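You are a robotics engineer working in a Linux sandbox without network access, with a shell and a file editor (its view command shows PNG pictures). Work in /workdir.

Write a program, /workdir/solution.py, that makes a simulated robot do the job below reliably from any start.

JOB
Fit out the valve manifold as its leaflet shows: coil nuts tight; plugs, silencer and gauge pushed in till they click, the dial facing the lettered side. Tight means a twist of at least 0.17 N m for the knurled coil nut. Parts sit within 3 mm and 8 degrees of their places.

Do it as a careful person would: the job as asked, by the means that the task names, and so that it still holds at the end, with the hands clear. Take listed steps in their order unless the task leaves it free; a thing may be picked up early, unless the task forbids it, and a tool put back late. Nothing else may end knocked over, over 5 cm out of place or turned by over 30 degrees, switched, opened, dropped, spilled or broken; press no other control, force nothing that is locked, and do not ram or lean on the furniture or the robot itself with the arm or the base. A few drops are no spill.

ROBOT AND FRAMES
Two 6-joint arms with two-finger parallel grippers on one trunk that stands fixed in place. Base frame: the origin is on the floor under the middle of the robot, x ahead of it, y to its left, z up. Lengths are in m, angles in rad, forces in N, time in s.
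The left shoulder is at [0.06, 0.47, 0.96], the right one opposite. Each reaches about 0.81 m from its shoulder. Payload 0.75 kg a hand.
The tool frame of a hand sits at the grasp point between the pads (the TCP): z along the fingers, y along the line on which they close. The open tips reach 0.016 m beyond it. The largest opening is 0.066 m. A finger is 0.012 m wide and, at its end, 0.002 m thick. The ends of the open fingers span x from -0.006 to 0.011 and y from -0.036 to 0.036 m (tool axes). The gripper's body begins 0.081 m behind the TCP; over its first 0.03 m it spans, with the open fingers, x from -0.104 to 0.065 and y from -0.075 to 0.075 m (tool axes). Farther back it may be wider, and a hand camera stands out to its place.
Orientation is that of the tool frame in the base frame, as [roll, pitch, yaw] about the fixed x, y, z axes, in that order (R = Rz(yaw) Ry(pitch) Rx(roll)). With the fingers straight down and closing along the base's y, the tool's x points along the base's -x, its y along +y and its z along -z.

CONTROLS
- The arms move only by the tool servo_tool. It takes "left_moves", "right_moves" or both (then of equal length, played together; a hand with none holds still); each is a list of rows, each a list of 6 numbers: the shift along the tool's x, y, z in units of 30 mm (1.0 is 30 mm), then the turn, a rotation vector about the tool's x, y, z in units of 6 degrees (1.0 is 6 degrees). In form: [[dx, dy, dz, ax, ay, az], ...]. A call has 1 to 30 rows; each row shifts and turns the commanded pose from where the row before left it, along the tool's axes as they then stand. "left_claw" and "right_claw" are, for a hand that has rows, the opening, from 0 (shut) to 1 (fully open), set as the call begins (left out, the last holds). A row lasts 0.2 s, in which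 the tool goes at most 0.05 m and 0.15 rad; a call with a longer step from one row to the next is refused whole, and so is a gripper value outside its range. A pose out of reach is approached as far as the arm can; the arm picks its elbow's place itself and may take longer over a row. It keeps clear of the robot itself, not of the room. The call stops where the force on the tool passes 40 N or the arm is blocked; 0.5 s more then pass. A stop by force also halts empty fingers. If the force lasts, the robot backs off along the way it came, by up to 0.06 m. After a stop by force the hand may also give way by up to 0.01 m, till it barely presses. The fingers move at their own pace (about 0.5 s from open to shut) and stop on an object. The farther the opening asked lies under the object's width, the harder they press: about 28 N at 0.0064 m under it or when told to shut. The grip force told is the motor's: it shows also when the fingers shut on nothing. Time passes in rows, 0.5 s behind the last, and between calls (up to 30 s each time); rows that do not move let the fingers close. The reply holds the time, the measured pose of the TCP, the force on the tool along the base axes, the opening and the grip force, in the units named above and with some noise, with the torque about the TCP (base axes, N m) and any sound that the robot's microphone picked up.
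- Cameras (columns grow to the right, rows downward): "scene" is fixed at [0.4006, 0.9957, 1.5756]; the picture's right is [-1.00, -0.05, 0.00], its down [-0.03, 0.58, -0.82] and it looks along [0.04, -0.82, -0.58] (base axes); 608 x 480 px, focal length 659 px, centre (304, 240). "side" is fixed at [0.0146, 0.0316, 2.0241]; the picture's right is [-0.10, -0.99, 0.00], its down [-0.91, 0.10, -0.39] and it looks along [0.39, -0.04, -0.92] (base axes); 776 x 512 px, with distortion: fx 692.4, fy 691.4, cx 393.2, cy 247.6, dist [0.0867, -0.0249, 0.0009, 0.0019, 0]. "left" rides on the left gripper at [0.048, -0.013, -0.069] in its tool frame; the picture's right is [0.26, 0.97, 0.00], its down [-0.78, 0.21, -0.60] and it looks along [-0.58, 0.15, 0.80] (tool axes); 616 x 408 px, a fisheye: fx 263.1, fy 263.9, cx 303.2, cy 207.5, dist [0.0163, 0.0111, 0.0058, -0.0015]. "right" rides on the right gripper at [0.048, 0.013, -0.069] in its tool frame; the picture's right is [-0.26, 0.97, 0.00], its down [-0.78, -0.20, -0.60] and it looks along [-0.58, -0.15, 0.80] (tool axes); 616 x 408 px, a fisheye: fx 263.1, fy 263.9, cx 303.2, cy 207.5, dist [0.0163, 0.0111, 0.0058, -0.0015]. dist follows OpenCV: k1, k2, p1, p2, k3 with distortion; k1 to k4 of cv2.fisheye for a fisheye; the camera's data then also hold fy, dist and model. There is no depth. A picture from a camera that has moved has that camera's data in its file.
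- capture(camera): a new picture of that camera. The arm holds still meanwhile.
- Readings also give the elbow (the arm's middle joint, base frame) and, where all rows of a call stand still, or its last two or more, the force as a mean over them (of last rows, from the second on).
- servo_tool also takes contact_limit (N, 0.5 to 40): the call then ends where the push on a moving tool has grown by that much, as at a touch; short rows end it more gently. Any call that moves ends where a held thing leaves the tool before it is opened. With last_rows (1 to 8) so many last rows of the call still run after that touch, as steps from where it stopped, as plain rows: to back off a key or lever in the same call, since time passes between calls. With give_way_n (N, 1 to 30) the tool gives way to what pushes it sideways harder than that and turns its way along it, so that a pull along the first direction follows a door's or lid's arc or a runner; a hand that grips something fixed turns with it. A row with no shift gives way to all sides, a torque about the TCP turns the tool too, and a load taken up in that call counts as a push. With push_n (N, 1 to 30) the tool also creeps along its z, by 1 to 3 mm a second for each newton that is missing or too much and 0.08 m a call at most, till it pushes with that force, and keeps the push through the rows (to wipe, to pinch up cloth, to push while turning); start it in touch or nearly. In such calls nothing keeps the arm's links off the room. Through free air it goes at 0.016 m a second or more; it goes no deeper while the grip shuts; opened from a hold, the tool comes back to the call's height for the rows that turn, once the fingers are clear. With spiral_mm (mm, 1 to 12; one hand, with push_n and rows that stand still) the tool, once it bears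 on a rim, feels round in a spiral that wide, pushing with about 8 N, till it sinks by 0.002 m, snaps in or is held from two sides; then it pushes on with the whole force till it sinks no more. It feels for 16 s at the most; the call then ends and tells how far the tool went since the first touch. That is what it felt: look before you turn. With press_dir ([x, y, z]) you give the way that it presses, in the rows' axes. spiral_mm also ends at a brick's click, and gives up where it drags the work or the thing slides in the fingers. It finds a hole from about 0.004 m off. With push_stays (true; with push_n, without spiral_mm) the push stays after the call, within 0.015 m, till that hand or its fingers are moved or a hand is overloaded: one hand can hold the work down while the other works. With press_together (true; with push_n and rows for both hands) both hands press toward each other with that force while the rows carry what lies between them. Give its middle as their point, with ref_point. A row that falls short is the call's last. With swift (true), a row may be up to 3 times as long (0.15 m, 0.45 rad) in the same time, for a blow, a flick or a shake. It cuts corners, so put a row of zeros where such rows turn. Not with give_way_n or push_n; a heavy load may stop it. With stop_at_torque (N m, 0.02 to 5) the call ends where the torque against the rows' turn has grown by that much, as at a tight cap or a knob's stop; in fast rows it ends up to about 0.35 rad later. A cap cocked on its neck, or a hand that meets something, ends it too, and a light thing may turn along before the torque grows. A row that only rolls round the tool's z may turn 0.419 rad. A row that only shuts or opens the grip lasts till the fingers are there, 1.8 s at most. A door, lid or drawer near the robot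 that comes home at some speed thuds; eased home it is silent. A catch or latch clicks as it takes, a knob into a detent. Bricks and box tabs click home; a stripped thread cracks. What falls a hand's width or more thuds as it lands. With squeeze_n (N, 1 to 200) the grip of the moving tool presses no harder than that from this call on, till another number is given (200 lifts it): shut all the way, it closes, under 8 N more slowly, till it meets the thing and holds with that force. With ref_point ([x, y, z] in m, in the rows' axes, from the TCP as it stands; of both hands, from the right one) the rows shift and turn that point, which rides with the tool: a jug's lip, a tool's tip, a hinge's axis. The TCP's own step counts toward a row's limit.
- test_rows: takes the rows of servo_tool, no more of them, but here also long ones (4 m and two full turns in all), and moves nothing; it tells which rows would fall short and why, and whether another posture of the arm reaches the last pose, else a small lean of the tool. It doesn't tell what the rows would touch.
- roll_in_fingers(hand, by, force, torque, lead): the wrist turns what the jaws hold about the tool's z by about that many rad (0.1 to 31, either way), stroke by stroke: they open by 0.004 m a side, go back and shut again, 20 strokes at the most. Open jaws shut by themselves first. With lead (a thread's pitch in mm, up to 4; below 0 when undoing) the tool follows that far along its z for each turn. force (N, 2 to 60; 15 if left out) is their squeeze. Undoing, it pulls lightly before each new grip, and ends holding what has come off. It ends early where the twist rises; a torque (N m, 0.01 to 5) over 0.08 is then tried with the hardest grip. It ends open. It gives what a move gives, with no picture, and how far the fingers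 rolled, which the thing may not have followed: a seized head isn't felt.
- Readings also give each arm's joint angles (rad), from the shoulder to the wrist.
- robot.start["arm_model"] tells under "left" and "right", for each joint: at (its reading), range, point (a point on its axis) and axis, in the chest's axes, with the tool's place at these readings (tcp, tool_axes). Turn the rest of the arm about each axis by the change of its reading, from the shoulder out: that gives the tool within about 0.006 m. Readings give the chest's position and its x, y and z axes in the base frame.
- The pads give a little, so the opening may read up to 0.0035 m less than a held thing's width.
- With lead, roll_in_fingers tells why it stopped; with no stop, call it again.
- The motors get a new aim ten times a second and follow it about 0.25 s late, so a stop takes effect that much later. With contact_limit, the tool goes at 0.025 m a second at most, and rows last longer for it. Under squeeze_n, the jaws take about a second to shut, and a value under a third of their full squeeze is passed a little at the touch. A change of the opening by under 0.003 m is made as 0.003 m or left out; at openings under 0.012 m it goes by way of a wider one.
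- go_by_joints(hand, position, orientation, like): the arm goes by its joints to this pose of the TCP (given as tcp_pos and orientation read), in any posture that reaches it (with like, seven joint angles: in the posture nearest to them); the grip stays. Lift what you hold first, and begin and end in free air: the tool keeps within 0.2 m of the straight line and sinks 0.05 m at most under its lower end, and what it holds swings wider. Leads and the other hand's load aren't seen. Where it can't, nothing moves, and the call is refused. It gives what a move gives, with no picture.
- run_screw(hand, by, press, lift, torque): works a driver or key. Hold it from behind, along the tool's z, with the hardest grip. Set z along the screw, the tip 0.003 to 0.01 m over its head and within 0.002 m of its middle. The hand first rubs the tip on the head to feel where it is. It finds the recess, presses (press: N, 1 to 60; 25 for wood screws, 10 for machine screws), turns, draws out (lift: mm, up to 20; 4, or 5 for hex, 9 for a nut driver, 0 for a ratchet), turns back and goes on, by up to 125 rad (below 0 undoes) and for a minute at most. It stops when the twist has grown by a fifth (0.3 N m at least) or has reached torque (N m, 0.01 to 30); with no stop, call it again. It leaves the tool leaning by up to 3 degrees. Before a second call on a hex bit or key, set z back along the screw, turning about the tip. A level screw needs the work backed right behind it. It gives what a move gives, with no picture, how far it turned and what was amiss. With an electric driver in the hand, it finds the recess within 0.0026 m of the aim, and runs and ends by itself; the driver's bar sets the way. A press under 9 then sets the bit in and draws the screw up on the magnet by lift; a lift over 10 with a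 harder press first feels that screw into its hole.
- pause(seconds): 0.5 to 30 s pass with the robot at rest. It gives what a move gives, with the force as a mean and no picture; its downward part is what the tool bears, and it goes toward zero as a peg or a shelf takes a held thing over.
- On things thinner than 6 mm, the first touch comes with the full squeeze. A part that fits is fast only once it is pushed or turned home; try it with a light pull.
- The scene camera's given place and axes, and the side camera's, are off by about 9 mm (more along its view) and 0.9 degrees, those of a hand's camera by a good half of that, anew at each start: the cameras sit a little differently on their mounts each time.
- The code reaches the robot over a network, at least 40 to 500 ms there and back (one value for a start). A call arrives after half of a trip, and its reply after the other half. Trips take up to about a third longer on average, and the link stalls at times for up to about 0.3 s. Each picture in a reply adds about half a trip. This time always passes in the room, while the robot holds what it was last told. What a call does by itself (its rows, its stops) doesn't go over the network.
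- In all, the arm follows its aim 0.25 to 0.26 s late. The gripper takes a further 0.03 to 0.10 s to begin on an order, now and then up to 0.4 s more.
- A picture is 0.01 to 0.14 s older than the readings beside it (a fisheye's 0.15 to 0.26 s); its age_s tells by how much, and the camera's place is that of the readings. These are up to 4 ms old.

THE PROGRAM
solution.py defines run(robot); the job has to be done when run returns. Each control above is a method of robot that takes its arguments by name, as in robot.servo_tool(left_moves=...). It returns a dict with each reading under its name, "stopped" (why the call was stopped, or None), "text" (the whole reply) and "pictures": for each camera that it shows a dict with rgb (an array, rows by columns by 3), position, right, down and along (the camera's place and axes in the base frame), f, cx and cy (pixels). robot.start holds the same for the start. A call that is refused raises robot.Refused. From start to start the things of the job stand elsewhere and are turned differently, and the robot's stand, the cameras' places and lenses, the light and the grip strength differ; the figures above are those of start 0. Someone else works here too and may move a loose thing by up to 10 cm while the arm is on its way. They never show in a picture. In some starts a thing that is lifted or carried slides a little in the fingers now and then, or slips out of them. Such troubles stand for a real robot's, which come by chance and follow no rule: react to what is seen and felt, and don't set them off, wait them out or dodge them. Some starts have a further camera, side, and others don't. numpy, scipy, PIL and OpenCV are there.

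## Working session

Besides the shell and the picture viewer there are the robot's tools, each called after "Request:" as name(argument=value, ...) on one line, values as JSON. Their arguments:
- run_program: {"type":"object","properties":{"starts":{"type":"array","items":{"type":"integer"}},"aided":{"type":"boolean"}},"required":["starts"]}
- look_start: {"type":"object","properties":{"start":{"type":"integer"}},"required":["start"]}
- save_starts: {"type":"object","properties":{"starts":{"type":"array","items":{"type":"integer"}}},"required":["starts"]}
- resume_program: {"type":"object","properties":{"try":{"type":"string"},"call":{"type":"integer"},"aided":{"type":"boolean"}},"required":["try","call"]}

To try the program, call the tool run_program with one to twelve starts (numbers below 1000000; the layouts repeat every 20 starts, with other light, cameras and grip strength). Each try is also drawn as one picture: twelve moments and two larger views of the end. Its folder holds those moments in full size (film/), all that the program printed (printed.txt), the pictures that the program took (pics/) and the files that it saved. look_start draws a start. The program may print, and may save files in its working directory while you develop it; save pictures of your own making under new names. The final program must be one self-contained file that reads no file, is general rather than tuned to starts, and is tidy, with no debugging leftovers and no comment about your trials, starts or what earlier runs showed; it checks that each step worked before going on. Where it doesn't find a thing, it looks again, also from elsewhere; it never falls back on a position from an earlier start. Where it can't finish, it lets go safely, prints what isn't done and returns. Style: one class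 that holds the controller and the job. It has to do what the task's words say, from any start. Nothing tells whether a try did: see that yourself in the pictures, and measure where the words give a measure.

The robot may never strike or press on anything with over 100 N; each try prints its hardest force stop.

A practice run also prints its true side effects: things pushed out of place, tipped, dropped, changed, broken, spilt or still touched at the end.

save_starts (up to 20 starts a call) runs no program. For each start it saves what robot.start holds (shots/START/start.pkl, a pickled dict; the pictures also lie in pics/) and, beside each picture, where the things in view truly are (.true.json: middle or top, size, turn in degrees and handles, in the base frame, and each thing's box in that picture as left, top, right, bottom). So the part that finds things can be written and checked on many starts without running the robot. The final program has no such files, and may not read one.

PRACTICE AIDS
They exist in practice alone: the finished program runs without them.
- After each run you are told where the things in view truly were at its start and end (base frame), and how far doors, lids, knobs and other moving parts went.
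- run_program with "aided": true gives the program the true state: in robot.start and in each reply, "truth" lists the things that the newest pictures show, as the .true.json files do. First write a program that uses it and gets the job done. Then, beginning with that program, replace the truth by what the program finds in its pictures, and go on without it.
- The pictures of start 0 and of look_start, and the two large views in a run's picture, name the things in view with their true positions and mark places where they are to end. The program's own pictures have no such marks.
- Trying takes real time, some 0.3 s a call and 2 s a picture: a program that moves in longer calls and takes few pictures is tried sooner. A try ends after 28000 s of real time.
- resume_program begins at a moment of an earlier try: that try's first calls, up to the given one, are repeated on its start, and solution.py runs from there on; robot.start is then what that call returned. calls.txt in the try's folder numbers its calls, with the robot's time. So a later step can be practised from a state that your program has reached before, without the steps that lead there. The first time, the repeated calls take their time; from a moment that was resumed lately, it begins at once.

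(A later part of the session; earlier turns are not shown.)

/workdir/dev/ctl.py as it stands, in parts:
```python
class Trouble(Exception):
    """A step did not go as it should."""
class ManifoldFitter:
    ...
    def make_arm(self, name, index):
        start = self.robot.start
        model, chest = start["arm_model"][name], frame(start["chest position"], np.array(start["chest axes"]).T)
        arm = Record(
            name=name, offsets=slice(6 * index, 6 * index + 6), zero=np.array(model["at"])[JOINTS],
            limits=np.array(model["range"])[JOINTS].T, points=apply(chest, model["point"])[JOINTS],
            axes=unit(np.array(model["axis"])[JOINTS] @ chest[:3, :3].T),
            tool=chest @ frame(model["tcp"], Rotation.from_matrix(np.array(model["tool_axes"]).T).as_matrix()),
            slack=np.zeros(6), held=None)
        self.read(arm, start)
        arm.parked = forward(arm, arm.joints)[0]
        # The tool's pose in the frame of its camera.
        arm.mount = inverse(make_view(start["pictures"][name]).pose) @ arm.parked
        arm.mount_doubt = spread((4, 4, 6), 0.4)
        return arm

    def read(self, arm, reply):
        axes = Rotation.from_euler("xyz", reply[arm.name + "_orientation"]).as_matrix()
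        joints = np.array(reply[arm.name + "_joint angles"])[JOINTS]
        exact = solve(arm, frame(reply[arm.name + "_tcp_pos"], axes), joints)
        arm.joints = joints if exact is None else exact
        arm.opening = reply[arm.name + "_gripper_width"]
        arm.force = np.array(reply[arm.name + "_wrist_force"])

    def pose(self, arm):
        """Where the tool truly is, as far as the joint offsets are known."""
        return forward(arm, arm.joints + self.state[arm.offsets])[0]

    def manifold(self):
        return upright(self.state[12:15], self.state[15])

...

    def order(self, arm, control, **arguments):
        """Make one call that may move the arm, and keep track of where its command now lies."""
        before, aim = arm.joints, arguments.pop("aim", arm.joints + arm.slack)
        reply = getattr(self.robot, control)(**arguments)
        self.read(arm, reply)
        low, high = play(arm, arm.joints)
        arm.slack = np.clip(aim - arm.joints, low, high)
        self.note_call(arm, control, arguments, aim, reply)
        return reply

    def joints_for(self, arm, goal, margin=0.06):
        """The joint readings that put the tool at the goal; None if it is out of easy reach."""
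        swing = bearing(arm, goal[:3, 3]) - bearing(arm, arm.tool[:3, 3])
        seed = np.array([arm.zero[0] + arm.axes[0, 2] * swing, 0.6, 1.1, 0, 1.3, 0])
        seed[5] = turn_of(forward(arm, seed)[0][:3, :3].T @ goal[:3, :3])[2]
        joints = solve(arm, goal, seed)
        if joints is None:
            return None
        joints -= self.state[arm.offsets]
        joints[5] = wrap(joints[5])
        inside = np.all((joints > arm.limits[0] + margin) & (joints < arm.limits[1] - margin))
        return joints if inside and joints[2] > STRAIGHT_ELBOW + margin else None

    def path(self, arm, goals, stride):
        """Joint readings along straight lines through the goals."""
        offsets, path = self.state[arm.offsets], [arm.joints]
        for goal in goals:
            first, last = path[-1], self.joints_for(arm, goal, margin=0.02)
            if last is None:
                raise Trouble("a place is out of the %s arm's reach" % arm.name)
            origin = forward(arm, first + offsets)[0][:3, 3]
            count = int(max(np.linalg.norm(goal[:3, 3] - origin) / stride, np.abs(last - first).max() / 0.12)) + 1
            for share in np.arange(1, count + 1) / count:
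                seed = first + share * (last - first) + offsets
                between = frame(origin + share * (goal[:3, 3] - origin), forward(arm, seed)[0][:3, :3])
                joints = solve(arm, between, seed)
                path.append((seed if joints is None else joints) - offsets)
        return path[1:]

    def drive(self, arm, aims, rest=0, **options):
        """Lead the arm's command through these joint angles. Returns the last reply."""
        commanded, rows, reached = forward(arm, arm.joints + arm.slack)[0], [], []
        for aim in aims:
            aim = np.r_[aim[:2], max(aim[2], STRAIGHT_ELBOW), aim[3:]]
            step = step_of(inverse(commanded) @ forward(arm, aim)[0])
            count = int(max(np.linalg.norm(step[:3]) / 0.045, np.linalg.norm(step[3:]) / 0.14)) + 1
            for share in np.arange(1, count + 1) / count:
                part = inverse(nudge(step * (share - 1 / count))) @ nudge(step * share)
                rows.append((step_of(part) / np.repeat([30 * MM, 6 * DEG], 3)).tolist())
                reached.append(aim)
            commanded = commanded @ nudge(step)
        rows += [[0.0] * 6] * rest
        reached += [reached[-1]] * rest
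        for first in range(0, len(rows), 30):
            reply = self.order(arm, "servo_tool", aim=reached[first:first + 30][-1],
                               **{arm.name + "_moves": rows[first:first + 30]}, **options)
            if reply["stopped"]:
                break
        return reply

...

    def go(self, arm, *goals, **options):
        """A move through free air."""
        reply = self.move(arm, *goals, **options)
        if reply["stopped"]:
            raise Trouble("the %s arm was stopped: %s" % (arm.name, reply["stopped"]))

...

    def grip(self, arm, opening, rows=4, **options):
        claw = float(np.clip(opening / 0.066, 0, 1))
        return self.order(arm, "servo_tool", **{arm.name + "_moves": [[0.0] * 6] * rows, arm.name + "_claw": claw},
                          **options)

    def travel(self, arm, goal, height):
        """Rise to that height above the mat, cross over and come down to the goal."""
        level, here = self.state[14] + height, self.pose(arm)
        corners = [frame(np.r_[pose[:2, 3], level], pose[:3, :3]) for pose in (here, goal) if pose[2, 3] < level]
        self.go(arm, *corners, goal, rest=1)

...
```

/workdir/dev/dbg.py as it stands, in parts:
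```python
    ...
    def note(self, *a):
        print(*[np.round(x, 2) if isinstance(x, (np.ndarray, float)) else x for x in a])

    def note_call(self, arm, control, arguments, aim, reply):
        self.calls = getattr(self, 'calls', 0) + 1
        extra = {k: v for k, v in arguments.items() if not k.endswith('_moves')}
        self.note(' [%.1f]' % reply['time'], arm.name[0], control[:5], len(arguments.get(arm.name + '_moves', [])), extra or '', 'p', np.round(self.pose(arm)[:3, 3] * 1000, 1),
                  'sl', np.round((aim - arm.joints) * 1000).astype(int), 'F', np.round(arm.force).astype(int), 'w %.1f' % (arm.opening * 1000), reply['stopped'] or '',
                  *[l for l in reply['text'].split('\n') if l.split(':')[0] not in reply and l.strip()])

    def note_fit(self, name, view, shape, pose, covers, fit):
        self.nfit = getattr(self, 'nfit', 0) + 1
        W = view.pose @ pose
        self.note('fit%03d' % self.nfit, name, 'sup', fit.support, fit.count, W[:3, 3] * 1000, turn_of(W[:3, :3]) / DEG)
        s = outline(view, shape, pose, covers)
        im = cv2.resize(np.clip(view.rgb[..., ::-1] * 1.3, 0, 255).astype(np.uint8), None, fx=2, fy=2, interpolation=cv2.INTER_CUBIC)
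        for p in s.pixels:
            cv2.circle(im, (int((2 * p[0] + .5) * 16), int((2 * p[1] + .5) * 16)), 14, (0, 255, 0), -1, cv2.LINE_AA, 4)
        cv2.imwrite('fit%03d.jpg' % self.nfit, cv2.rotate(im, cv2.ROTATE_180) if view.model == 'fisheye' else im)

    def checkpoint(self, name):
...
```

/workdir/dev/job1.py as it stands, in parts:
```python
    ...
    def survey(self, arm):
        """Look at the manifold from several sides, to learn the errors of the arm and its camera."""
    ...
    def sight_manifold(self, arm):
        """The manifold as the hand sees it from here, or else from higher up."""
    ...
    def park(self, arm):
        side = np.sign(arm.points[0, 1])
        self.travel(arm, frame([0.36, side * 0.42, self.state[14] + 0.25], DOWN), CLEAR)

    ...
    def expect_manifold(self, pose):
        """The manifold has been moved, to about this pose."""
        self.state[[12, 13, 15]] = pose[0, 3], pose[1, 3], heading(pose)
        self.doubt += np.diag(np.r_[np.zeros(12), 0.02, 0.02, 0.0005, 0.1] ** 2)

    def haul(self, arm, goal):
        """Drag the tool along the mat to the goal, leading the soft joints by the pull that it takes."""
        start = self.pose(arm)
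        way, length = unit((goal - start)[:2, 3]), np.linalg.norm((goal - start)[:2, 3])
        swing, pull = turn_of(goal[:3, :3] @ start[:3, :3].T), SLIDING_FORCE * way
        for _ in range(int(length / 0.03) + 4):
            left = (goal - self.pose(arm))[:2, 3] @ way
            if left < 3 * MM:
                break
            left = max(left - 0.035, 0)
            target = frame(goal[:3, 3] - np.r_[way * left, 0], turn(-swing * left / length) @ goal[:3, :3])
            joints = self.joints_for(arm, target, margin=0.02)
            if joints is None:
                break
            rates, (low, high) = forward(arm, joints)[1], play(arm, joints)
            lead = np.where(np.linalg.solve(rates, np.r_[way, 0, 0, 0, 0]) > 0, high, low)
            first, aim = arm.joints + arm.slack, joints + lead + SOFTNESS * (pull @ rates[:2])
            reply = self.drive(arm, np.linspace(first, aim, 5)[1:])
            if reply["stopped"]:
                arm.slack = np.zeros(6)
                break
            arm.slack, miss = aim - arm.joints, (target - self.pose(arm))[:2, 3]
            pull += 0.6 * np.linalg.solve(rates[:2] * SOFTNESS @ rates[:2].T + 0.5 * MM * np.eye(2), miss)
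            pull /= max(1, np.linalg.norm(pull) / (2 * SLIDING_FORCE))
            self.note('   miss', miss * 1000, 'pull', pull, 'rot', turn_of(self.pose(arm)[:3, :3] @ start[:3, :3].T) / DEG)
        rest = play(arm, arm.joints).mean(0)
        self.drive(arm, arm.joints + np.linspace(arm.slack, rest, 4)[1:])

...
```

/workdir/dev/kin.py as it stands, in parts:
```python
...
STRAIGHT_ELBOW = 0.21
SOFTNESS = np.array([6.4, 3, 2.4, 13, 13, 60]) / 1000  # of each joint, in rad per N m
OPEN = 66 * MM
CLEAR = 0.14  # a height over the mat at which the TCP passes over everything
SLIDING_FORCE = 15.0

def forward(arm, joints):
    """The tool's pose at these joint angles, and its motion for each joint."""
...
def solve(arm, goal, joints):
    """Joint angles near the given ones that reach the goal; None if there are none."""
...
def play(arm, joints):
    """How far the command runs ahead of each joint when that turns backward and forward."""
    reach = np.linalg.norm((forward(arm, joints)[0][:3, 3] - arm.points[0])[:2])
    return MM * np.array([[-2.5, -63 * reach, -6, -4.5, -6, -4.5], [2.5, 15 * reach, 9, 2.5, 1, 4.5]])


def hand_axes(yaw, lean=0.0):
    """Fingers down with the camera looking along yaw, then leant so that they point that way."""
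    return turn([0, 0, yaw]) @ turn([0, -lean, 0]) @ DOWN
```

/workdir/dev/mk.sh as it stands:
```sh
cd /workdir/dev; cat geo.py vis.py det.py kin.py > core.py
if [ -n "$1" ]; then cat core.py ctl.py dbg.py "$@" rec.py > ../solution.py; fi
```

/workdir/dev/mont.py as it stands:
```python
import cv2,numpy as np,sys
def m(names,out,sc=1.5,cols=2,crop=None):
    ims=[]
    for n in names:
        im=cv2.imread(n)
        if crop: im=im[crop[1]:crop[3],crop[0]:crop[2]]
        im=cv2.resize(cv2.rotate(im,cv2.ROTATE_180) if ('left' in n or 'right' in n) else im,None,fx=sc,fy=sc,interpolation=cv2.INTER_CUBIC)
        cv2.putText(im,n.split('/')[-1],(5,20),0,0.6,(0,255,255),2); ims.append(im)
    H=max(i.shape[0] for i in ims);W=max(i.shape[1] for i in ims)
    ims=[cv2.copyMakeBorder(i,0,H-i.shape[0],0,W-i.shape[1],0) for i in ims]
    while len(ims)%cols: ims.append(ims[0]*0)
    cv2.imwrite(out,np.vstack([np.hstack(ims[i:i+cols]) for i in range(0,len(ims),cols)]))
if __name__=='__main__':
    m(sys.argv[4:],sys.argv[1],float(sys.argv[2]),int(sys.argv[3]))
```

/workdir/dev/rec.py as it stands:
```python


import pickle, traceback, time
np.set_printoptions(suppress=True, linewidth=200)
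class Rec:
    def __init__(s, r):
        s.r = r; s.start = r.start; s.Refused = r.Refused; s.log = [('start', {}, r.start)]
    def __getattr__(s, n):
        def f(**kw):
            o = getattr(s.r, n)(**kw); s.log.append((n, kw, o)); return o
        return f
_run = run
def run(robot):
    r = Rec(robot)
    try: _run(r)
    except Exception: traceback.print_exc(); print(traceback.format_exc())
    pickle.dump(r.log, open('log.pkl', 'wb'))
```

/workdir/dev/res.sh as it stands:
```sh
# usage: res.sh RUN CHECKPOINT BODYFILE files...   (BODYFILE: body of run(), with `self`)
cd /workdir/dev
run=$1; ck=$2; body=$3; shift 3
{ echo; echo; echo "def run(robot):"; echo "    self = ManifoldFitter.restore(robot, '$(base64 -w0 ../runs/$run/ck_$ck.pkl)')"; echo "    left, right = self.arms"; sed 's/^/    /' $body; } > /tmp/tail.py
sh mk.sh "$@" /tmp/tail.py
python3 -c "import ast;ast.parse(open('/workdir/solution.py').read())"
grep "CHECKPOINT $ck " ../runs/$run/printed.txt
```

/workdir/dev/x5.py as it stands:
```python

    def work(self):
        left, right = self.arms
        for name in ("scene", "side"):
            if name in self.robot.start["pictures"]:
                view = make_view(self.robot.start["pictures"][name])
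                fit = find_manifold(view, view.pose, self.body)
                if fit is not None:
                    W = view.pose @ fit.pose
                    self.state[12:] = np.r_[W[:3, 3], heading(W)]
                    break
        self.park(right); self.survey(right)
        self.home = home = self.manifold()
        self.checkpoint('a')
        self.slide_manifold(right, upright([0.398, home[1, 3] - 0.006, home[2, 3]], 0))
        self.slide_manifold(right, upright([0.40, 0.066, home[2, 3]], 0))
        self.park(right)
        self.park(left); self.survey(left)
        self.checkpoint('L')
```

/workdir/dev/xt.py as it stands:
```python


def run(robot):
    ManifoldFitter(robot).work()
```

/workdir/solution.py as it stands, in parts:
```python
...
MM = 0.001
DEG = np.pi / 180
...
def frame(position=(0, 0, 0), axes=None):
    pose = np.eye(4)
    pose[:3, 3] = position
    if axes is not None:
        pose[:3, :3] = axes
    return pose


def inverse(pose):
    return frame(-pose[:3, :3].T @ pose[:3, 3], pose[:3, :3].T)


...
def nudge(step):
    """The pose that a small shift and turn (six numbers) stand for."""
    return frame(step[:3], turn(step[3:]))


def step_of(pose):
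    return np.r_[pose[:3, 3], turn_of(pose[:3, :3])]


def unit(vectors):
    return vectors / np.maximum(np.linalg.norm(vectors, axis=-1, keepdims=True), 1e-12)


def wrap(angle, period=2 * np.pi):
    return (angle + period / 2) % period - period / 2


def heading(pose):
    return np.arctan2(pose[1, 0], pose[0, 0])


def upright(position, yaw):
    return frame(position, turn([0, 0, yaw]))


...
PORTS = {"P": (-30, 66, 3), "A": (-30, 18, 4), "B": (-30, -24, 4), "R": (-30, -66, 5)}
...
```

```bash
cd /workdir/dev; python3 - <<'E'
s=open('ctl.py').read()
a=s.index('    def order(self, arm'); b=s.index('    def joints_for')
s=s[:a]+'''    def order(self, control, **arguments):
        """Make one call, and keep track of where each arm's command now lies."""
        reply = getattr(self.robot, control)(**arguments)
        for arm in self.arms:
            self.read(arm, reply)
            if not arm.straining or reply["stopped"]:
                arm.aim = arm.joints + np.clip(arm.aim - arm.joints, *play(arm, arm.joints))
        self.note_call(control, arguments, reply)
        return reply

'''+s[b:]
a=s.index('    def drive(self, arm'); b=s.index('    def go(self, arm')
s=s[:a]+'''    def drive(self, *plans, rest=0, **options):
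        """Lead the commands of one or both arms through lists of joint angles. Returns the last reply."""
        tracks = [(arm, rows_for(arm, aims)) for arm, aims in plans]
        length = max(len(rows) for _, rows in tracks) + rest
        for first in range(0, length, 30):
            for arm, rows in tracks:
                some = (rows + [([0.0] * 6, rows[-1][1])] * length)[first:min(first + 30, length)]
                options[arm.name + "_moves"], arm.aim = [row for row, _ in some], some[-1][1]
            reply = self.order("servo_tool", **options)
            if reply["stopped"]:
                break
        return reply

    def move(self, arm, *goals, stride=0.025, **options):
        """Go through the goals, with each joint's command led by its play. Returns the last reply."""
        joints, slack, aims = arm.joints, arm.aim - arm.joints, []
        for following in self.path(arm, goals, stride):
            low, high = play(arm, following)
            change = following - joints
            slack = np.where(change > 1e-3, high, np.where(change < -1e-3, low, np.clip(slack, low, high)))
            joints = np.where(np.abs(change) > 1e-3, following, joints)
            aims.append(following + slack)
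        return self.drive((arm, aims), **options)

'''+s[b:]
s=s.replace('''        return self.order(arm, "servo_tool", **{arm.name + "_moves": [[0.0] * 6] * rows, arm.name + "_claw": claw},
                          **options)''','''        options.update({arm.name + "_moves": [[0.0] * 6] * rows, arm.name + "_claw": claw})
        return self.order("servo_tool", **options)''').replace("opening / 0.066","opening / OPEN").replace("opening, rows=4,","opening, rows=2,")
s=s.replace("slack=np.zeros(6), held=None)\n        self.read(arm, start)\n","straining=False, held=None)\n        self.read(arm, start)\n        arm.aim = arm.joints\n")
open('ctl.py','w').write(s)
s=open('kin.py').read()
s=s.replace('''def hand_axes(''','''def rows_for(arm, aims):
    """The rows that take the arm's command through these joint angles, each with the angles it leads to."""
    commanded, rows = forward(arm, arm.aim)[0], []
    for aim in aims:
        aim = np.r_[aim[:2], max(aim[2], STRAIGHT_ELBOW), aim[3:]]
        step = step_of(inverse(commanded) @ forward(arm, aim)[0])
        count = int(max(np.linalg.norm(step[:3]) / 0.045, np.linalg.norm(step[3:]) / 0.14)) + 1
        for share in np.arange(1, count + 1) / count:
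            part = inverse(nudge(step * (share - 1 / count))) @ nudge(step * share)
            rows.append(((step_of(part) / np.repeat([30 * MM, 6 * DEG], 3)).tolist(), aim))
        commanded = commanded @ nudge(step)
    return rows


def hand_axes(''').replace("SLIDING_FORCE = 15.0","SLIDING_FORCE = 19.0")
open('kin.py','w').write(s)
s=open('dbg.py').read()
a=s.index('    def note_call'); b=s.index('    def note_fit')
s=s[:a]+'''    def note_call(self, control, arguments, reply):
        extra = {k: v for k, v in arguments.items() if not k.endswith('_moves') and k != 'hand'}
        for arm in self.arms:
            if arm.name + '_moves' in arguments or arguments.get('hand') == arm.name:
                self.note(' #%d[%.0f]' % (len(self.robot.log) - 1, reply['time']), arm.name[0], control[:5], len(arguments.get(arm.name + '_moves', [])), extra or '', 'p', np.round(self.pose(arm)[:3, 3] * 1000, 1),
                      'F', np.round(arm.force).astype(int), 'w %.1f' % (arm.opening * 1000), 'g %.0f' % reply[arm.name + '_gripper_force'], 'Tz %.2f' % reply[arm.name + '_wrist_torque'][2], (reply['stopped'] or '')[:90],
                      *[l for l in reply['text'].split('\\n') if l.split(':')[0] not in reply and l.strip()])

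'''+s[b:]
open('dbg.py','w').write(s)
s=open('rec.py').read()
s=s.replace("traceback.print_exc(); print(traceback.format_exc())","print(traceback.format_exc()[-600:])")
s=s.replace("    pickle.dump(r.log, open('log.pkl', 'wb'))","    pickle.dump(r.log, open('log.pkl', 'wb'))\n    print((' ' * 99 + '\\n') * 21)")
open('rec.py','w').write(s)
s=open('job1.py').read()
a=s.index('    def haul(')
s=s[:a]+'''    def haul(self, arms, start, end):
        """Take the manifold from one pose to another, leading the soft joints by the pull that it takes."""
        holds = [inverse(start) @ self.pose(arm) for arm in arms]
        way, swing = (end - start)[:2, 3], wrap(heading(end) - heading(start))
        pulls = [SLIDING_FORCE / len(arms) * unit(way) for _ in arms]
        count = int(np.linalg.norm(way) / 0.025) + 1
        for share in np.r_[0, 1:count + 1, count] / count:
            place = upright(start[:3, 3] + np.r_[share * way, 0], heading(start) + share * swing)
            plans, rates = [], []
            for arm, hold, pull in zip(arms, holds, pulls):
                joints = self.reach(arm, place @ hold)
                motion, (low, high) = forward(arm, joints)[1], play(arm, joints)
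                lead = np.where(np.linalg.solve(motion, np.r_[way, 0, 0, 0, 0]) > 0, high, low)
                aim = joints + lead + SOFTNESS * (pull @ motion[:2])
                plans.append((arm, np.linspace(arm.aim, aim, 7)[1:]))
                rates.append(motion[:2])
                arm.straining = True
            if self.drive(*plans)["stopped"]:
                break
            for arm, hold, pull, rate in zip(arms, holds, pulls, rates):
                miss = (place @ hold - self.pose(arm))[:2, 3]
                pull += 0.6 * np.linalg.solve(rate * SOFTNESS @ rate.T + 0.5 * MM * np.eye(2), miss)
                pull /= max(1, np.linalg.norm(pull) / (1.5 * SLIDING_FORCE))
                self.note('   miss', miss * 1000, 'pull', pull, 'dz', (place @ hold - self.pose(arm))[2, 3] * 1000)
        for arm in arms:
            arm.straining = False
        self.drive(*[(arm, np.linspace(arm.aim, arm.joints + play(arm, arm.joints).mean(0), 4)[1:]) for arm in arms])
        shift = np.mean([self.pose(arm) - start @ hold for arm, hold in zip(arms, holds)], 0)[:3, 3]
        self.expect_manifold(frame(shift) @ start)

    def hover(self, arm, hold):
        """Bring the hand before a place on the manifold. Returns the manifold as the hand sees it."""
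        for _ in range(4):
            goal = self.manifold() @ hold @ frame((0, 0, -40 * MM))
            if np.linalg.norm((goal - self.pose(arm))[:3, 3]) > 15 * MM:
                self.travel(arm, goal, CLEAR)
            seen = self.sight_manifold(arm)
            if seen is not None and np.linalg.norm((seen @ hold - self.pose(arm))[:3, 3]) < 60 * MM:
                return seen
        raise Trouble("the %s hand can't get to the manifold" % arm.name)

    def lies_at(self, goal):
        miss = step_of(inverse(goal) @ self.manifold())
        self.note('slide miss', miss * 1000)
        return np.abs(miss[:2]).max() < 8 * MM and abs(miss[5]) < 5 * DEG

    def slide_manifold(self, *goals):
        """Slide the manifold through these poses, with a hand on the fitting at either end."""
        holds = [frame(np.array([x, y + side * 3, 60]) * MM, hand_axes(-side * np.pi / 2, 35 * DEG))
                 for (x, y, _), side in ((PORTS["P"], 1), (PORTS["R"], -1))]
        goals = list(goals)
        for _ in range(4):
            sights = []
            for arm, hold in zip(self.arms, holds):
                self.grip(arm, 34 * MM)
                sights.append(self.hover(arm, hold))
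                if self.lies_at(goals[-1]) and len(sights) == 1:
                    return
            for arm, hold, seen in zip(self.arms, holds, sights):
                self.go(arm, seen @ hold @ frame((0, 0, -15 * MM)), seen @ hold, stride=0.008)
                self.grip(arm, 0)
            while goals and all(12 * MM < arm.opening < 23 * MM for arm in self.arms):
                self.haul(self.arms, self.manifold(), goals[0])
                self.note('slide miss', step_of(inverse(goals[0]) @ self.manifold()) * 1000)
                if len(goals) == 1 or np.linalg.norm((goals[0] - self.manifold())[:2, 3]) > 15 * MM:
                    break
                goals.pop(0)
            for arm in self.arms:
                self.grip(arm, 34 * MM)
                self.go(arm, self.pose(arm) @ frame((0, 0, -40 * MM)))
        raise Trouble("the manifold doesn't slide to its place")

    def push_back(self, arm, goal):
        """Push the manifold to a pose farther off, with both fingertips on its lettered side."""
        hold = frame(np.array([-59, 0, 39]) * MM, hand_axes(0, 35 * DEG))
        self.grip(arm, OPEN)
        for _ in range(4):
            seen = self.hover(arm, hold)
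            if np.linalg.norm((goal - self.manifold())[:2, 3]) < 20 * MM:
                return
            self.go(arm, seen @ frame((-6 * MM, 0, 0)) @ hold, seen @ hold, stride=0.008)
            self.haul([arm], self.manifold(), goal)
            self.go(arm, self.pose(arm) @ frame((0, 0, -40 * MM)))
        raise Trouble("the manifold doesn't slide back")
'''
open('job1.py','w').write(s)
s=open('ctl.py').read()
s=s.replace('''            first, last = path[-1], self.joints_for(arm, goal, margin=0.02)
            if last is None:
                raise Trouble("a place is out of the %s arm's reach" % arm.name)
''','''            first, last = path[-1], self.reach(arm, goal)
''').replace('''    def path(self''','''    def reach(self, arm, goal):
        joints = self.joints_for(arm, goal, margin=0.02)
        if joints is None:
            raise Trouble("a place is out of the %s arm's reach" % arm.name)
        return joints

    def path(self''')
open('ctl.py','w').write(s)
s=open('x5.py').read()
a=s.index('        self.park(right); self.survey')
s=s[:a]+'''        self.park(left); self.survey(left); self.park(left)
        self.park(right); self.survey(right); self.park(right)
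        self.home = home = self.manifold()
        self.checkpoint('a')
        self.slide_manifold(upright([0.40, home[1, 3] - 0.004, home[2, 3]], 0), upright([0.40, 0.066, home[2, 3]], 0))
        self.park(right)
        self.checkpoint('L')
        self.slide_manifold(upright([0.40, home[1, 3], home[2, 3]], 0))
        self.park(left)
        self.checkpoint('R')
        self.push_back(right, home)
        self.park(right)
'''
open('x5.py','w').write(s)
E
sh mk.sh job1.py x5.py xt.py; python3 -c "import ast;ast.parse(open('/workdir/solution.py').read())"
```

```text
(no output)
```

Request:
run_program(starts=[6])

```text
start 6: the program ran to its end; ended at 239 s after 108 calls; force stops 4, the hardest at 40 N; side effects: none; picture: runs/012_start6/film.png
truly, at the start (base frame, m): solenoid coil middle [0.572, 0.267, 0.766], turned -20.0 degrees; solenoid coil middle [0.577, 0.193, 0.766], turned -98.0 degrees; solenoid coil middle [0.571, 0.121, 0.766], turned -170.0 degrees; knurled coil nut middle [0.49, 0.26, 0.755], turned -90.0 degrees; knurled coil nut middle [0.49, 0.194, 0.755], turned -90.0 degrees; knurled coil nut middle [0.49, 0.128, 0.755], turned -90.0 degrees; pressure gauge middle [0.59, -0.21, 0.787], turned -90.0 degrees; blanking plug middle [0.52, -0.21, 0.772], turned -90.0 degrees; blanking plug middle [0.52, -0.29, 0.772], turned -90.0 degrees; bronze silencer middle [0.59, -0.29, 0.78], turned -90.0 degrees; valve manifold middle [0.55, -0.03, 0.79], turned -90.0 degrees; valve kit board middle [0.52, -0.03, 0.754], turned -90.0 degrees
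truly, at the end (base frame, m): solenoid coil middle [0.573, 0.267, 0.766], turned -20.0 degrees; solenoid coil middle [0.577, 0.193, 0.766], turned -98.0 degrees; solenoid coil middle [0.571, 0.121, 0.766], turned -170.0 degrees; knurled coil nut middle [0.49, 0.26, 0.755], turned -90.0 degrees; knurled coil nut middle [0.49, 0.194, 0.755], turned -90.0 degrees; knurled coil nut middle [0.49, 0.128, 0.755], turned -90.0 degrees; pressure gauge middle [0.59, -0.21, 0.787], turned -90.0 degrees; blanking plug middle [0.52, -0.21, 0.772], turned -90.0 degrees; blanking plug middle [0.52, -0.29, 0.772], turned -90.0 degrees; bronze silencer middle [0.59, -0.29, 0.78], turned -90.0 degrees; valve manifold middle [0.418, -0.026, 0.79], turned -87.0 degrees; valve kit board middle [0.52, -0.03, 0.754], turned -90.0 degrees; sliding jaw middle [0.61, 0.478, 0.751], turned 92.0 degrees; fixed jaw middle [0.61, 0.542, 0.751], turned 92.0 degrees; clamping knob middle [0.697, 0.458, 0.758], turned -90.0 degrees; aluminium billet middle [0.701, 0.54, 0.757], turned 2.0 degrees
 run
    try: _run(r)
         ~~~~^^^
  File "solution.py", line 982, in run
    ManifoldFitter(robot).work()
    ~~~~~~~~~~~~~~~~~~~~~~~~~~^^
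  File "solution.py", line 977, in work
    self.push_back(right, home)
    ~~~~~~~~~~~~~~^^^^^^^^^^^^^
  File "solution.py", line 955, in push_back
    raise Trouble("the manifold doesn't slide back")
<run_path>.Trouble: the manifold doesn't slide back
```

```bash
cd /workdir/runs; for d in 012*; do echo == $d; grep -v "^absorb\|^mount\|^ *$" $d/printed.txt | sed -n '/CHECKPOINT a/,$p' | cut -c1-130 | head -150; done
```

```text
== 012_start6
CHECKPOINT a call 20
 #21[57] l servo 2 {'left_claw': 0.5151515151515151} p [357.3 420.5 996.7] F [6 0 1] w 34.0 g 0 Tz 0.00 
 #22[62] l servo 20  p [526.3  70.3 834. ] F [2 0 3] w 34.0 g 0 Tz -0.14 
fit009 manifold sup 0.7 743 [555.65 -26.72 746.15] [-0.23  0.31  0.57]
slide miss [157.61 -90.93  -2.01   0.     0.    12.43]
 #24[65] r servo 2 {'right_claw': 0.5151515151515151} p [ 358.1 -419.9  992. ] F [7 1 0] w 34.0 g 0 Tz -0.04 
 #25[70] r servo 18  p [ 525.5 -119.1  831.8] F [3 0 4] w 34.0 g 0 Tz 0.18 
fit010 manifold sup 0.82 744 [556.72 -24.6  743.12] [0.07 0.09 0.45]
slide miss [157.55 -90.83  -1.63   0.     0.    12.44]
 #27[73] l servo 5  p [527.6  45.5 803.5] F [-15  12   4] w 33.8 g 0 Tz -0.18 
 #28[75] l servo 2 {'left_claw': 0.0} p [526.3  43.2 803.4] F [-11  10   8] w 14.6 g 33 Tz 0.12 
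 #29[77] r servo 5  p [526.8 -95.  802.8] F [-13 -10   7] w 34.0 g 0 Tz 0.16 
 #30[78] r servo 2 {'right_claw': 0.0} p [527.7 -94.4 802.8] F [-6 -6  6] w 18.4 g 32 Tz 0.14 
 #31[80] l servo 6  p [525.8  43.3 803.9] F [29 -9 -4] w 14.6 g 33 Tz -0.20 
 #31[80] r servo 6  p [527.2 -94.7 802.9] F [26  8 -4] w 18.4 g 33 Tz 0.36 
   miss [ 0.61 -0.1 ] pull [-9.28 -0.36] dz -0.5
   miss [0.5  0.27] pull [-9.28 -0.05] dz -0.16
 #32[83] l servo 6  p [503.5  42.8 804.1] F [ 28 -11  -5] w 14.6 g 33 Tz -0.29 
 #32[83] r servo 6  p [504.4 -95.4 803.2] F [26  8 -6] w 18.4 g 33 Tz 0.34 
   miss [ 0.47 -0.07] pull [-9.11 -0.47] dz -0.71
   miss [0.71 0.45] pull [-8.97  0.22] dz -0.43
 #33[85] l servo 6  p [481.9  42.1 804.3] F [ 26 -11  -5] w 14.6 g 33 Tz -0.34 
 #33[85] r servo 6  p [482.7 -96.4 803.4] F [24  6 -5] w 18.4 g 33 Tz 0.36 
   miss [-0.32  0.08] pull [-9.22 -0.39] dz -0.86
   miss [-0.19  0.98] pull [-8.89  0.57] dz -0.57
 #34[87] l servo 6  p [459.7  42.  804.4] F [ 27 -10  -7] w 14.6 g 33 Tz -0.31 
 #34[87] r servo 6  p [460.  -96.6 803.5] F [23  6 -5] w 18.4 g 33 Tz 0.33 
   miss [-0.44 -0.26] pull [-9.32 -0.43] dz -0.99
   miss [-0.13  0.76] pull [-8.82  0.85] dz -0.72
 #35[89] l servo 6  p [437.9  41.5 804.3] F [23 -9 -4] w 14.6 g 33 Tz -0.34 
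 #35[89] r servo 6  p [438.1 -96.9 803.6] F [23  6 -6] w 18.4 g 33 Tz 0.40 
   miss [-1.05 -0.18] pull [-9.61 -0.35] dz -0.86
   miss [-0.91  0.58] pull [-9.04  0.97] dz -0.79
 #36[92] l servo 6  p [415.2  41.3 804.4] F [23 -8 -5] w 14.6 g 33 Tz -0.29 
 #36[92] r servo 6  p [415.4 -97.2 804. ] F [21  4 -5] w 18.4 g 32 Tz 0.38 
   miss [-0.73 -0.51] pull [-9.75 -0.48] dz -1.0
   miss [-0.79  0.41] pull [-9.23  1.05] dz -1.21
 #37[94] l servo 6  p [392.7  41.2 804.8] F [24 -7 -5] w 14.6 g 33 Tz -0.29 
 #37[94] r servo 6  p [391.9 -97.9 804. ] F [21  4 -5] w 18.4 g 33 Tz 0.36 
   miss [-0.65 -0.84] pull [-9.82 -0.78] dz -1.34
   miss [0.1  0.63] pull [-9.12  1.36] dz -1.24
 #38[96] l servo 6  p [370.8  40.9 805. ] F [22 -6 -4] w 14.6 g 33 Tz -0.18 
 #38[96] r servo 6  p [370.3 -97.9 804. ] F [20  5 -6] w 18.4 g 33 Tz 0.28 
   miss [-1.07 -1.06] pull [-9.99 -1.16] dz -1.58
   miss [-0.96  0.12] pull [-9.4  1.3] dz -1.23
 #39[98] l servo 6  p [370.2  40.7 804.8] F [21 -5 -6] w 14.6 g 33 Tz -0.15 
 #39[98] r servo 6  p [370.  -98.1 804.2] F [19  4 -4] w 18.4 g 33 Tz 0.22 
   miss [-0.47 -0.86] pull [-10.01  -1.52] dz -1.38
   miss [-0.67  0.33] pull [-9.57  1.37] dz -1.43
 #40[100] l servo 3  p [371.   40.8 804.7] F [ 4  1 -1] w 14.6 g 33 Tz -0.18 
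 #40[100] r servo 3  p [370.6 -97.5 804.1] F [ 2  0 -2] w 18.4 g 33 Tz 0.25 
slide miss [ 1.25  1.01 -1.63  0.    0.   12.44]
 #41[102] l servo 6  p [371.9  41.1 804.8] F [  6 -13  -7] w 14.6 g 33 Tz 0.09 
 #41[102] r servo 6  p [371.4 -97.3 804.2] F [-10 -19   8] w 18.4 g 33 Tz -0.27 
   miss [-0.98 -0.31] pull [-0.37  9.48] dz -0.09
   miss [-0.82 -0.16] pull [-0.4   9.32] dz -0.16
 #42[104] l servo 6  p [371.   63.  804.9] F [ 14 -22 -10] w 14.6 g 33 Tz -0.27 
 #42[104] r servo 6  p [369.3 -75.4 804. ] F [-11 -22  10] w 18.4 g 33 Tz -0.08 
   miss [-0.19  1.32] pull [-0.6  10.15] dz -0.21
   miss [0.72 1.42] pull [-0.01 10.1 ] dz 0.07
 #43[106] l servo 6  p [370.6  86.2 804.8] F [ 13 -21  -9] w 14.6 g 33 Tz -0.24 
 #43[106] r servo 6  p [368.2 -51.8 804. ] F [-11 -24  10] w 18.4 g 33 Tz -0.12 
   miss [0.13 1.57] pull [-0.77 10.9 ] dz -0.05
   miss [1.31 1.28] pull [ 0.53 10.89] dz 0.04
 #44[109] l servo 6  p [370.9 109.5 804.8] F [ 12 -19  -9] w 14.6 g 33 Tz -0.05 
 #44[109] r servo 6  p [368.3 -28.4 804.3] F [-13 -27  11] w 18.4 g 33 Tz -0.39 
   miss [-0.23  1.75] pull [-1.07 11.79] dz -0.07
   miss [0.68 1.35] pull [ 0.89 11.63] dz -0.18
 #45[111] l servo 6  p [370.9 133.5 804.8] F [ 10 -17  -7] w 14.6 g 33 Tz -0.05 
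 #45[111] r servo 6  p [367.6  -4.  804.1] F [-13 -28  10] w 18.4 g 33 Tz -0.15 
   miss [-0.36  1.15] pull [-1.35 12.4 ] dz -0.12
   miss [0.91 0.49] pull [ 1.19 11.97] dz -0.02
 #46[113] l servo 6  p [370.8 134.6 804.7] F [ 13 -18  -7] w 14.6 g 32 Tz -0.16 
 #46[113] r servo 6  p [367.7  -3.5 803.9] F [-14 -28  10] w 18.4 g 33 Tz -0.31 
   miss [-0.22  0.14] pull [-1.44 12.5 ] dz 0.0
   miss [ 0.72 -0.03] pull [ 1.38 12.05] dz 0.16
 #47[115] l servo 3  p [370.8 134.5 804.7] F [3 1 1] w 14.6 g 33 Tz -0.35 
 #47[115] r servo 3  p [367.8  -3.4 803.7] F [ 1 -2  4] w 18.4 g 33 Tz -0.14 
slide miss [-0.22  0.35 -1.63  0.    0.   12.44]
 #48[116] l servo 2 {'left_claw': 0.5151515151515151} p [370.9 132.5 805.9] F [ 4 -2  0] w 33.8 g 0 Tz -0.06 
 #49[118] l servo 2  p [367.5 154.9 835.9] F [ 8 -7 -6] w 33.8 g 0 Tz 0.18 
 #50[119] r servo 2 {'right_claw': 0.5151515151515151} p [367.7  -3.1 804. ] F [ 0 -1  0] w 34.3 g 0 Tz 0.03 
 #51[121] r servo 2  p [365.6 -25.6 832.8] F [ 7  9 -5] w 34.3 g 0 Tz -0.19 
 #52[122] l servo 2 {'left_claw': 0.5151515151515151} p [366.6 156.  836.1] F [ 6 -5 -6] w 33.8 g 0 Tz 0.16 
fit011 manifold sup 0.76 755 [399.55  63.75 745.36] [-0.29  0.11 -1.2 ]
slide miss [ -0.66  -1.09  -1.9    0.     0.   -19.77]
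 #54[129] r servo 21  p [ 357.6 -420.   993.5] F [ 1  1 -6] w 34.3 g 0 Tz 0.02 
CHECKPOINT L call 54
 #55[130] l servo 2 {'left_claw': 0.5151515151515151} p [365.6 157.1 836.3] F [ 4 -3 -5] w 33.8 g 0 Tz 0.09 
fit012 manifold sup 0.77 826 [398.84  64.44 744.73] [-0.23  0.16 -1.2 ]
slide miss [ -0.86  89.71  -2.21   0.     0.   -19.97]
 #57[133] r servo 2 {'right_claw': 0.5151515151515151} p [ 358.4 -420.1  994.9] F [ 3  1 -4] w 34.3 g 0 Tz 0.00 
 #58[138] r servo 20  p [370.8 -29.9 836.8] F [2 1 4] w 34.3 g 0 Tz 0.15 
fit013 manifold sup 0.74 782 [399.97  64.06 744.6 ] [ 0.13 -0.09 -1.37]
slide miss [ -0.4   89.02  -2.12   0.     0.   -21.59]
 #60[141] l servo 6  p [370.  135.9 804.1] F [-5  7  5] w 33.8 g 0 Tz -0.23 
 #61[143] l servo 2 {'left_claw': 0.0} p [370.8 135.3 803.9] F [-8  9  5] w 14.6 g 33 Tz 0.19 
 #62[145] r servo 6  p [368.8  -4.  804.4] F [-6 -8  4] w 34.3 g 0 Tz 0.17 
 #63[146] r servo 2 {'right_claw': 0.0} p [368.   -2.7 804.4] F [-10 -14   7] w 18.4 g 34 Tz -0.27 
 #64[149] l servo 6  p [371. 135. 804.] F [-7 17  8] w 14.6 g 33 Tz -0.12 
 #64[149] r servo 6  p [368.1  -2.9 804.2] F [ 6 14 -5] w 18.4 g 33 Tz 0.27 
   miss [0.04 0.42] pull [ 0.  -9.3] dz -0.23
   miss [-0.11  0.28] pull [ 0.05 -9.38] dz 0.17
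 #65[151] l servo 6  p [369.9 114.4 803.7] F [-12  23  10] w 14.6 g 33 Tz 0.04 
 #65[151] r servo 6  p [369.  -23.  804.4] F [ 9 20 -7] w 18.4 g 33 Tz 0.40 
   miss [ 0.86 -1.35] pull [  0.46 -10.08] dz 0.04
   miss [-0.57 -2.05] pull [ -0.36 -10.44] dz 0.0
 #66[153] l servo 6  p [369.4  90.3 803.6] F [-7 18  6] w 14.6 g 33 Tz -0.19 
 #66[153] r servo 6  p [369.4 -47.  804.4] F [ 8 18 -7] w 18.4 g 33 Tz 0.11 
   miss [1.08 0.25] pull [  0.76 -10.1 ] dz 0.15
   miss [-0.48 -0.54] pull [ -0.57 -10.77] dz -0.04
 #67[156] l servo 6  p [369.6  68.7 803.9] F [-15  24   8] w 14.6 g 33 Tz 0.20 
 #67[156] r servo 6  p [369.4 -68.6 804.6] F [10 20 -8] w 18.4 g 33 Tz 0.18 
   miss [ 0.6  -0.55] pull [  1.01 -10.45] dz -0.1
   miss [-0.04 -1.37] pull [ -0.75 -11.44] dz -0.19
 #68[158] l servo 6  p [369.8  45.9 804. ] F [-13  22   6] w 14.6 g 33 Tz 0.33 
 #68[158] r servo 6  p [370.3 -91.3 804.5] F [10 20 -9] w 18.4 g 32 Tz 0.22 
   miss [ 0.17 -0.19] pull [  1.08 -10.56] dz -0.19
   miss [-0.46 -1.01] pull [ -1.02 -11.99] dz -0.07
 #69[160] l servo 6  p [370.   45.3 803.9] F [-11  22   7] w 14.6 g 34 Tz 0.36 
 #69[160] r servo 6  p [370.6 -92.  804.7] F [ 9 18 -8] w 18.4 g 33 Tz 0.26 
   miss [-0.04  0.42] pull [  1.01 -10.35] dz -0.09
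   miss [-0.77 -0.31] pull [ -1.3  -12.24] dz -0.27
 #70[162] l servo 3  p [370.1  45.3 803.7] F [-2  2  1] w 14.6 g 33 Tz 0.28 
 #70[162] r servo 3  p [370.6 -92.2 804.8] F [-2 -2 -2] w 18.4 g 33 Tz -0.15 
slide miss [  0.42  -0.78  -2.12   0.     0.   -21.59]
 #71[163] l servo 2 {'left_claw': 0.5151515151515151} p [370.4  45.7 803.7] F [ 0  0 -2] w 33.8 g 0 Tz -0.06 
 #72[165] l servo 2  p [371.3  67.9 836.2] F [ 9 -8 -5] w 33.8 g 0 Tz 0.22 
 #73[166] r servo 2 {'right_claw': 0.5151515151515151} p [370.6 -91.9 805.1] F [-1 -3 -1] w 34.3 g 0 Tz 0.12 
 #74[168] r servo 2  p [ 370.6 -114.1  836.5] F [ 8  6 -6] w 34.3 g 0 Tz -0.19 
 #75[169] l servo 2 {'left_claw': 0.5151515151515151} p [370.5  69.6 836.7] F [ 5 -7 -6] w 33.8 g 0 Tz 0.16 
fit014 manifold sup 0.73 758 [400.78 -23.2  744.62] [-0.24  0.01  0.45]
slide miss [ 0.78  1.89 -2.34  0.    0.    8.18]
 #77[175] l servo 18  p [358.5 420.6 992. ] F [ 0 -1 -7] w 33.8 g 0 Tz 0.01 
CHECKPOINT R call 77
 #78[177] r servo 2 {'right_claw': 1.0} p [ 369.1 -115.9  837.2] F [ 3  3 -6] w 65.9 g 0 Tz -0.15 
 #79[184] r servo 30  p [319.4 -25.9 861.7] F [1 2 3] w 65.9 g 0 Tz -0.18 
 #80[185] r servo 3  p [317.9 -24.6 815.8] F [1 2 4] w 65.9 g 0 Tz -0.21 
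fit015 manifold sup 0.74 800 [400.7  -21.42 745.5 ] [ 0.06 -0.12  0.93]
 #82[188] r servo 6  p [339.7 -21.3 783.4] F [ -6 -10   4] w 65.9 g 0 Tz -0.16 
 #83[191] r servo 6  p [340.5 -19.8 782.6] F [-22  -5   3] w 65.9 g 0 Tz 0.15 
   miss [-0.84 -1.5 ] pull [18.51 -0.97] dz 0.79
 #84[193] r servo 6  p [341.9 -11.6 779.8] F [-34  -9   4] w 65.9 g 0 Tz -0.60 
   miss [ 20.1  -10.07] pull [24.33 -1.93] dz 3.61
 #85[195] r servo 6  p [343.9  -4.4 781.9] F [ -3 -10   2] w 65.9 g 0 Tz 0.11 stopped in row 6 (right hand): the force on the tool
 #86[197] r servo 3  p [342.2  -3.4 781.7] F [ 4  8 -4] w 65.9 g 0 Tz -0.08 
 #87[198] r servo 2  p [317.9  -3.9 817.7] F [ 4 11 -6] w 65.9 g 0 Tz 0.15 
fit016 manifold sup 0.77 854 [405.77 -21.36 744.64] [ 0.03 -0.09  1.8 ]
 #89[202] r servo 7  p [343.5 -22.  787.3] F [ -5 -10   4] w 65.9 g 0 Tz -0.20 
 #90[204] r servo 6  p [344.7 -20.9 786.4] F [-21  -5   2] w 65.9 g 0 Tz 0.04 
```

```bash
cd /workdir/runs; grep -v "^absorb\|^mount\|^ *$" 012_start6/printed.txt | sed -n '/#90/,$p' | cut -c1-130 | head -28; cd 012_start6; python3 ../../dev/mont.py /tmp/m.png 0.6 2 fit010.jpg fit016.jpg film/10*.png film/11*.png; ls film
```

```text
 #90[204] r servo 6  p [344.7 -20.9 786.4] F [-21  -5   2] w 65.9 g 0 Tz 0.04 
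   miss [-1.24 -1.11] pull [18.41 -0.96] dz 0.92
 #91[206] r servo 6  p [346.5 -13.  783.9] F [-33  -9   4] w 65.9 g 0 Tz -0.14 
   miss [18.58 -9.28] pull [23.82 -1.8 ] dz 3.42
 #92[208] r servo 6  p [349.6  -2.4 786.6] F [-2 -5  2] w 65.9 g 0 Tz 0.17 stopped in row 6 (right hand): the force on the tool pa
 #93[210] r servo 3  p [348.9  -2.4 786.3] F [ 3  6 -3] w 65.9 g 0 Tz 0.18 
 #94[211] r servo 2  p [324.2  -4.9 821.4] F [ 5 12 -5] w 65.9 g 0 Tz 0.17 
fit017 manifold sup 0.8 862 [411.96 -21.23 744.32] [ 0.07 -0.11  3.01]
 #96[215] r servo 8  p [349.2 -24.1 787.1] F [ -5 -10   3] w 65.9 g 0 Tz -0.20 
 #97[218] r servo 6  p [350.7 -23.1 786.2] F [-21  -7   3] w 65.9 g 0 Tz 0.33 
   miss [-1.43 -1.01] pull [18.35 -0.97] dz 0.94
 #98[220] r servo 6  p [352.9 -13.3 782.2] F [-32 -11   3] w 65.9 g 0 Tz 0.04 
   miss [ 20.43 -11.01] pull [24.25 -2.1 ] dz 4.91
 #99[222] r servo 6  p [354.7  -5.5 784.4] F [ 1 -1  0] w 65.9 g 0 Tz 0.13 stopped in row 5 (right hand): the force on the tool pa
 #100[224] r servo 3  p [354.1  -6.2 783.6] F [ 5 10 -4] w 65.9 g 0 Tz 0.01 
 #101[225] r servo 2  p [330.5  -9.3 820.8] F [ 6 12 -5] w 65.9 g 0 Tz 0.07 
fit018 manifold sup 0.78 853 [417.72 -21.4  744.12] [ 0.05 -0.2   3.75]
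 #103[229] r servo 7  p [355.7 -26.  787.3] F [ -5 -10   4] w 65.9 g 0 Tz -0.18 
 #104[231] r servo 6  p [356.3 -25.2 786.3] F [-22  -8   1] w 65.9 g 0 Tz 0.46 
   miss [-0.63 -0.8 ] pull [18.66 -0.77] dz 0.92
 #105[233] r servo 6  p [358.4 -16.5 783.2] F [-34 -11   3] w 65.9 g 0 Tz -0.20 
   miss [20.45 -9.44] pull [24.82 -1.3 ] dz 4.1
 #106[235] r servo 6  p [363.   -5.4 785.2] F [-3 -7  1] w 65.9 g 0 Tz 0.15 stopped in row 6 (right hand): the force on the tool p
 #107[237] r servo 3  p [362.3  -5.8 785.2] F [ 2  4 -3] w 65.9 g 0 Tz -0.04 
 #108[238] r servo 2  p [338.7  -7.4 822.3] F [ 6 11 -6] w 65.9 g 0 Tz 0.20 
Traceback (most recent call last):
  File "solution.py", line 997, in run
    try: _run(r)
00_0s.png
01_28s.png
02_46s.png
03_70s.png
04_83s.png
05_102s.png
06_115s.png
07_138s.png
08_156s.png
09_185s.png
10_208s.png
11_239s.png
```

```bash
cd /workdir/dev; python3 - <<'E'
s=open('job1.py').read()
a=s.index('    def slide_manifold(')
s=s[:a]+'''    def slide_manifold(self, *goals, pushing=False):
        """Slide the manifold through these poses with both hands: by the fitting at either end,
        or pushing with the fingers astride its two near corners."""
        if pushing:
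            opening, holds = 24 * MM, [frame(np.array([-47.3, side * 87.4, 36]) * MM,
                                             hand_axes(-side * np.pi / 4, 35 * DEG)) for side in (1, -1)]
        else:
            opening, holds = 34 * MM, [frame(np.array([x, y + side * 3, 60]) * MM, hand_axes(-side * np.pi / 2, 35 * DEG))
                                       for (x, y, _), side in ((PORTS["P"], 1), (PORTS["R"], -1))]
        goals = list(goals)
        for _ in range(4):
            sights = []
            for arm, hold in zip(self.arms, holds):
                self.grip(arm, opening)
                sights.append(self.hover(arm, hold))
                if self.lies_at(goals[-1]) and len(sights) == 1:
                    return
            for arm, hold, seen in zip(self.arms, holds, sights):
                self.go(arm, seen @ hold @ frame((0, 0, -15 * MM)), seen @ hold, stride=0.008)
                if not pushing:
                    self.grip(arm, 0)
            while pushing or all(12 * MM < arm.opening < 23 * MM for arm in self.arms):
                self.haul(self.arms, self.manifold(), goals[0])
                if len(goals) == 1 or np.linalg.norm((goals[0] - self.manifold())[:2, 3]) > 15 * MM:
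                    break
                goals.pop(0)
            for arm in self.arms:
                self.grip(arm, opening)
                self.go(arm, self.pose(arm) @ frame((0, 0, -40 * MM)))
        raise Trouble("the manifold doesn't slide to its place")
'''
open('job1.py','w').write(s)
s=open('rec.py').read()
s=s.replace("print((' ' * 99 + '\\n') * 21)","print('.' * 2100)")
open('rec.py','w').write(s)
E
cat > b.py <<'E'
self.slide_manifold(self.home, pushing=True)
self.park(left); self.park(right)
E
sh res.sh 012_start6 R b.py job1.py
cat > sh.sh <<'E'
# show a run's printout
grep -v "^absorb\|^mount\|^ *$\|^\.\.\.\." /workdir/runs/$1*/printed.txt | sed -n "${2:-1,\$}p" | cut -c1-${3:-140}
E
```

```text
CHECKPOINT R call 77
```

Request:
resume_program(try="012_start6", call=77)

```text
start 6: the program ran to its end; ended at 195 s after 7 calls; force stops 1, the hardest at 40 N; side effects: vm block is still touched; picture: runs/013_start6/film.png
truly, at the start (base frame, m): solenoid coil middle [0.572, 0.267, 0.766], turned -20.0 degrees; solenoid coil middle [0.577, 0.193, 0.766], turned -98.0 degrees; solenoid coil middle [0.571, 0.121, 0.766], turned -170.0 degrees; knurled coil nut middle [0.49, 0.26, 0.755], turned -90.0 degrees; knurled coil nut middle [0.49, 0.194, 0.755], turned -90.0 degrees; knurled coil nut middle [0.49, 0.128, 0.755], turned -90.0 degrees; pressure gauge middle [0.59, -0.21, 0.787], turned -90.0 degrees; blanking plug middle [0.52, -0.21, 0.772], turned -90.0 degrees; blanking plug middle [0.52, -0.29, 0.772], turned -90.0 degrees; bronze silencer middle [0.59, -0.29, 0.78], turned -90.0 degrees; valve manifold middle [0.55, -0.03, 0.79], turned -90.0 degrees; valve kit board middle [0.52, -0.03, 0.754], turned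 -90.0 degrees
truly, at the end (base frame, m): solenoid coil middle [0.572, 0.267, 0.766], turned -20.0 degrees; solenoid coil middle [0.576, 0.193, 0.766], turned -98.0 degrees; solenoid coil middle [0.571, 0.121, 0.766], turned -170.0 degrees; knurled coil nut middle [0.489, 0.26, 0.755], turned -90.0 degrees; knurled coil nut middle [0.489, 0.194, 0.755], turned -90.0 degrees; knurled coil nut middle [0.489, 0.128, 0.755], turned -90.0 degrees; pressure gauge middle [0.589, -0.21, 0.787], turned -90.0 degrees; blanking plug middle [0.519, -0.21, 0.772], turned -90.0 degrees; blanking plug middle [0.519, -0.29, 0.772], turned -90.0 degrees; bronze silencer middle [0.589, -0.29, 0.78], turned -90.0 degrees; valve manifold middle [0.394, -0.026, 0.79], turned -90.0 degrees; valve kit board middle [0.519, -0.03, 0.754], turned -90.0 degrees
~~~^^^^^^^^^^^^^^^^^^^^^^^^^^^^^^^^^^^^^^^^^^^^^^^^^^^^^^^^^^^^^^^^^^^^^^^
  File "solution.py", line 690, in go
    raise Trouble("the %s arm was stopped: %s" % (arm.name, reply["stopped"]))
<run_path>.Trouble: the left arm was stopped: stopped in row 6 (left hand): the force on the tool passed its limit at 40 N (the readings are from after the stop); the commanded pose is now the measured one

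....................................................................................................................................................................................................................................................................................................................................................................................................................................................................................................................................................................................................................................................................................................................................................................................................................................................................................................................................................................................................................................................................................................................................................................................................................................................................................................................................................................................................................................................................................................................................................................................................................................................................................................................................................................................................................................................................................................................................................................................................................................................................................................................................................................................
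```

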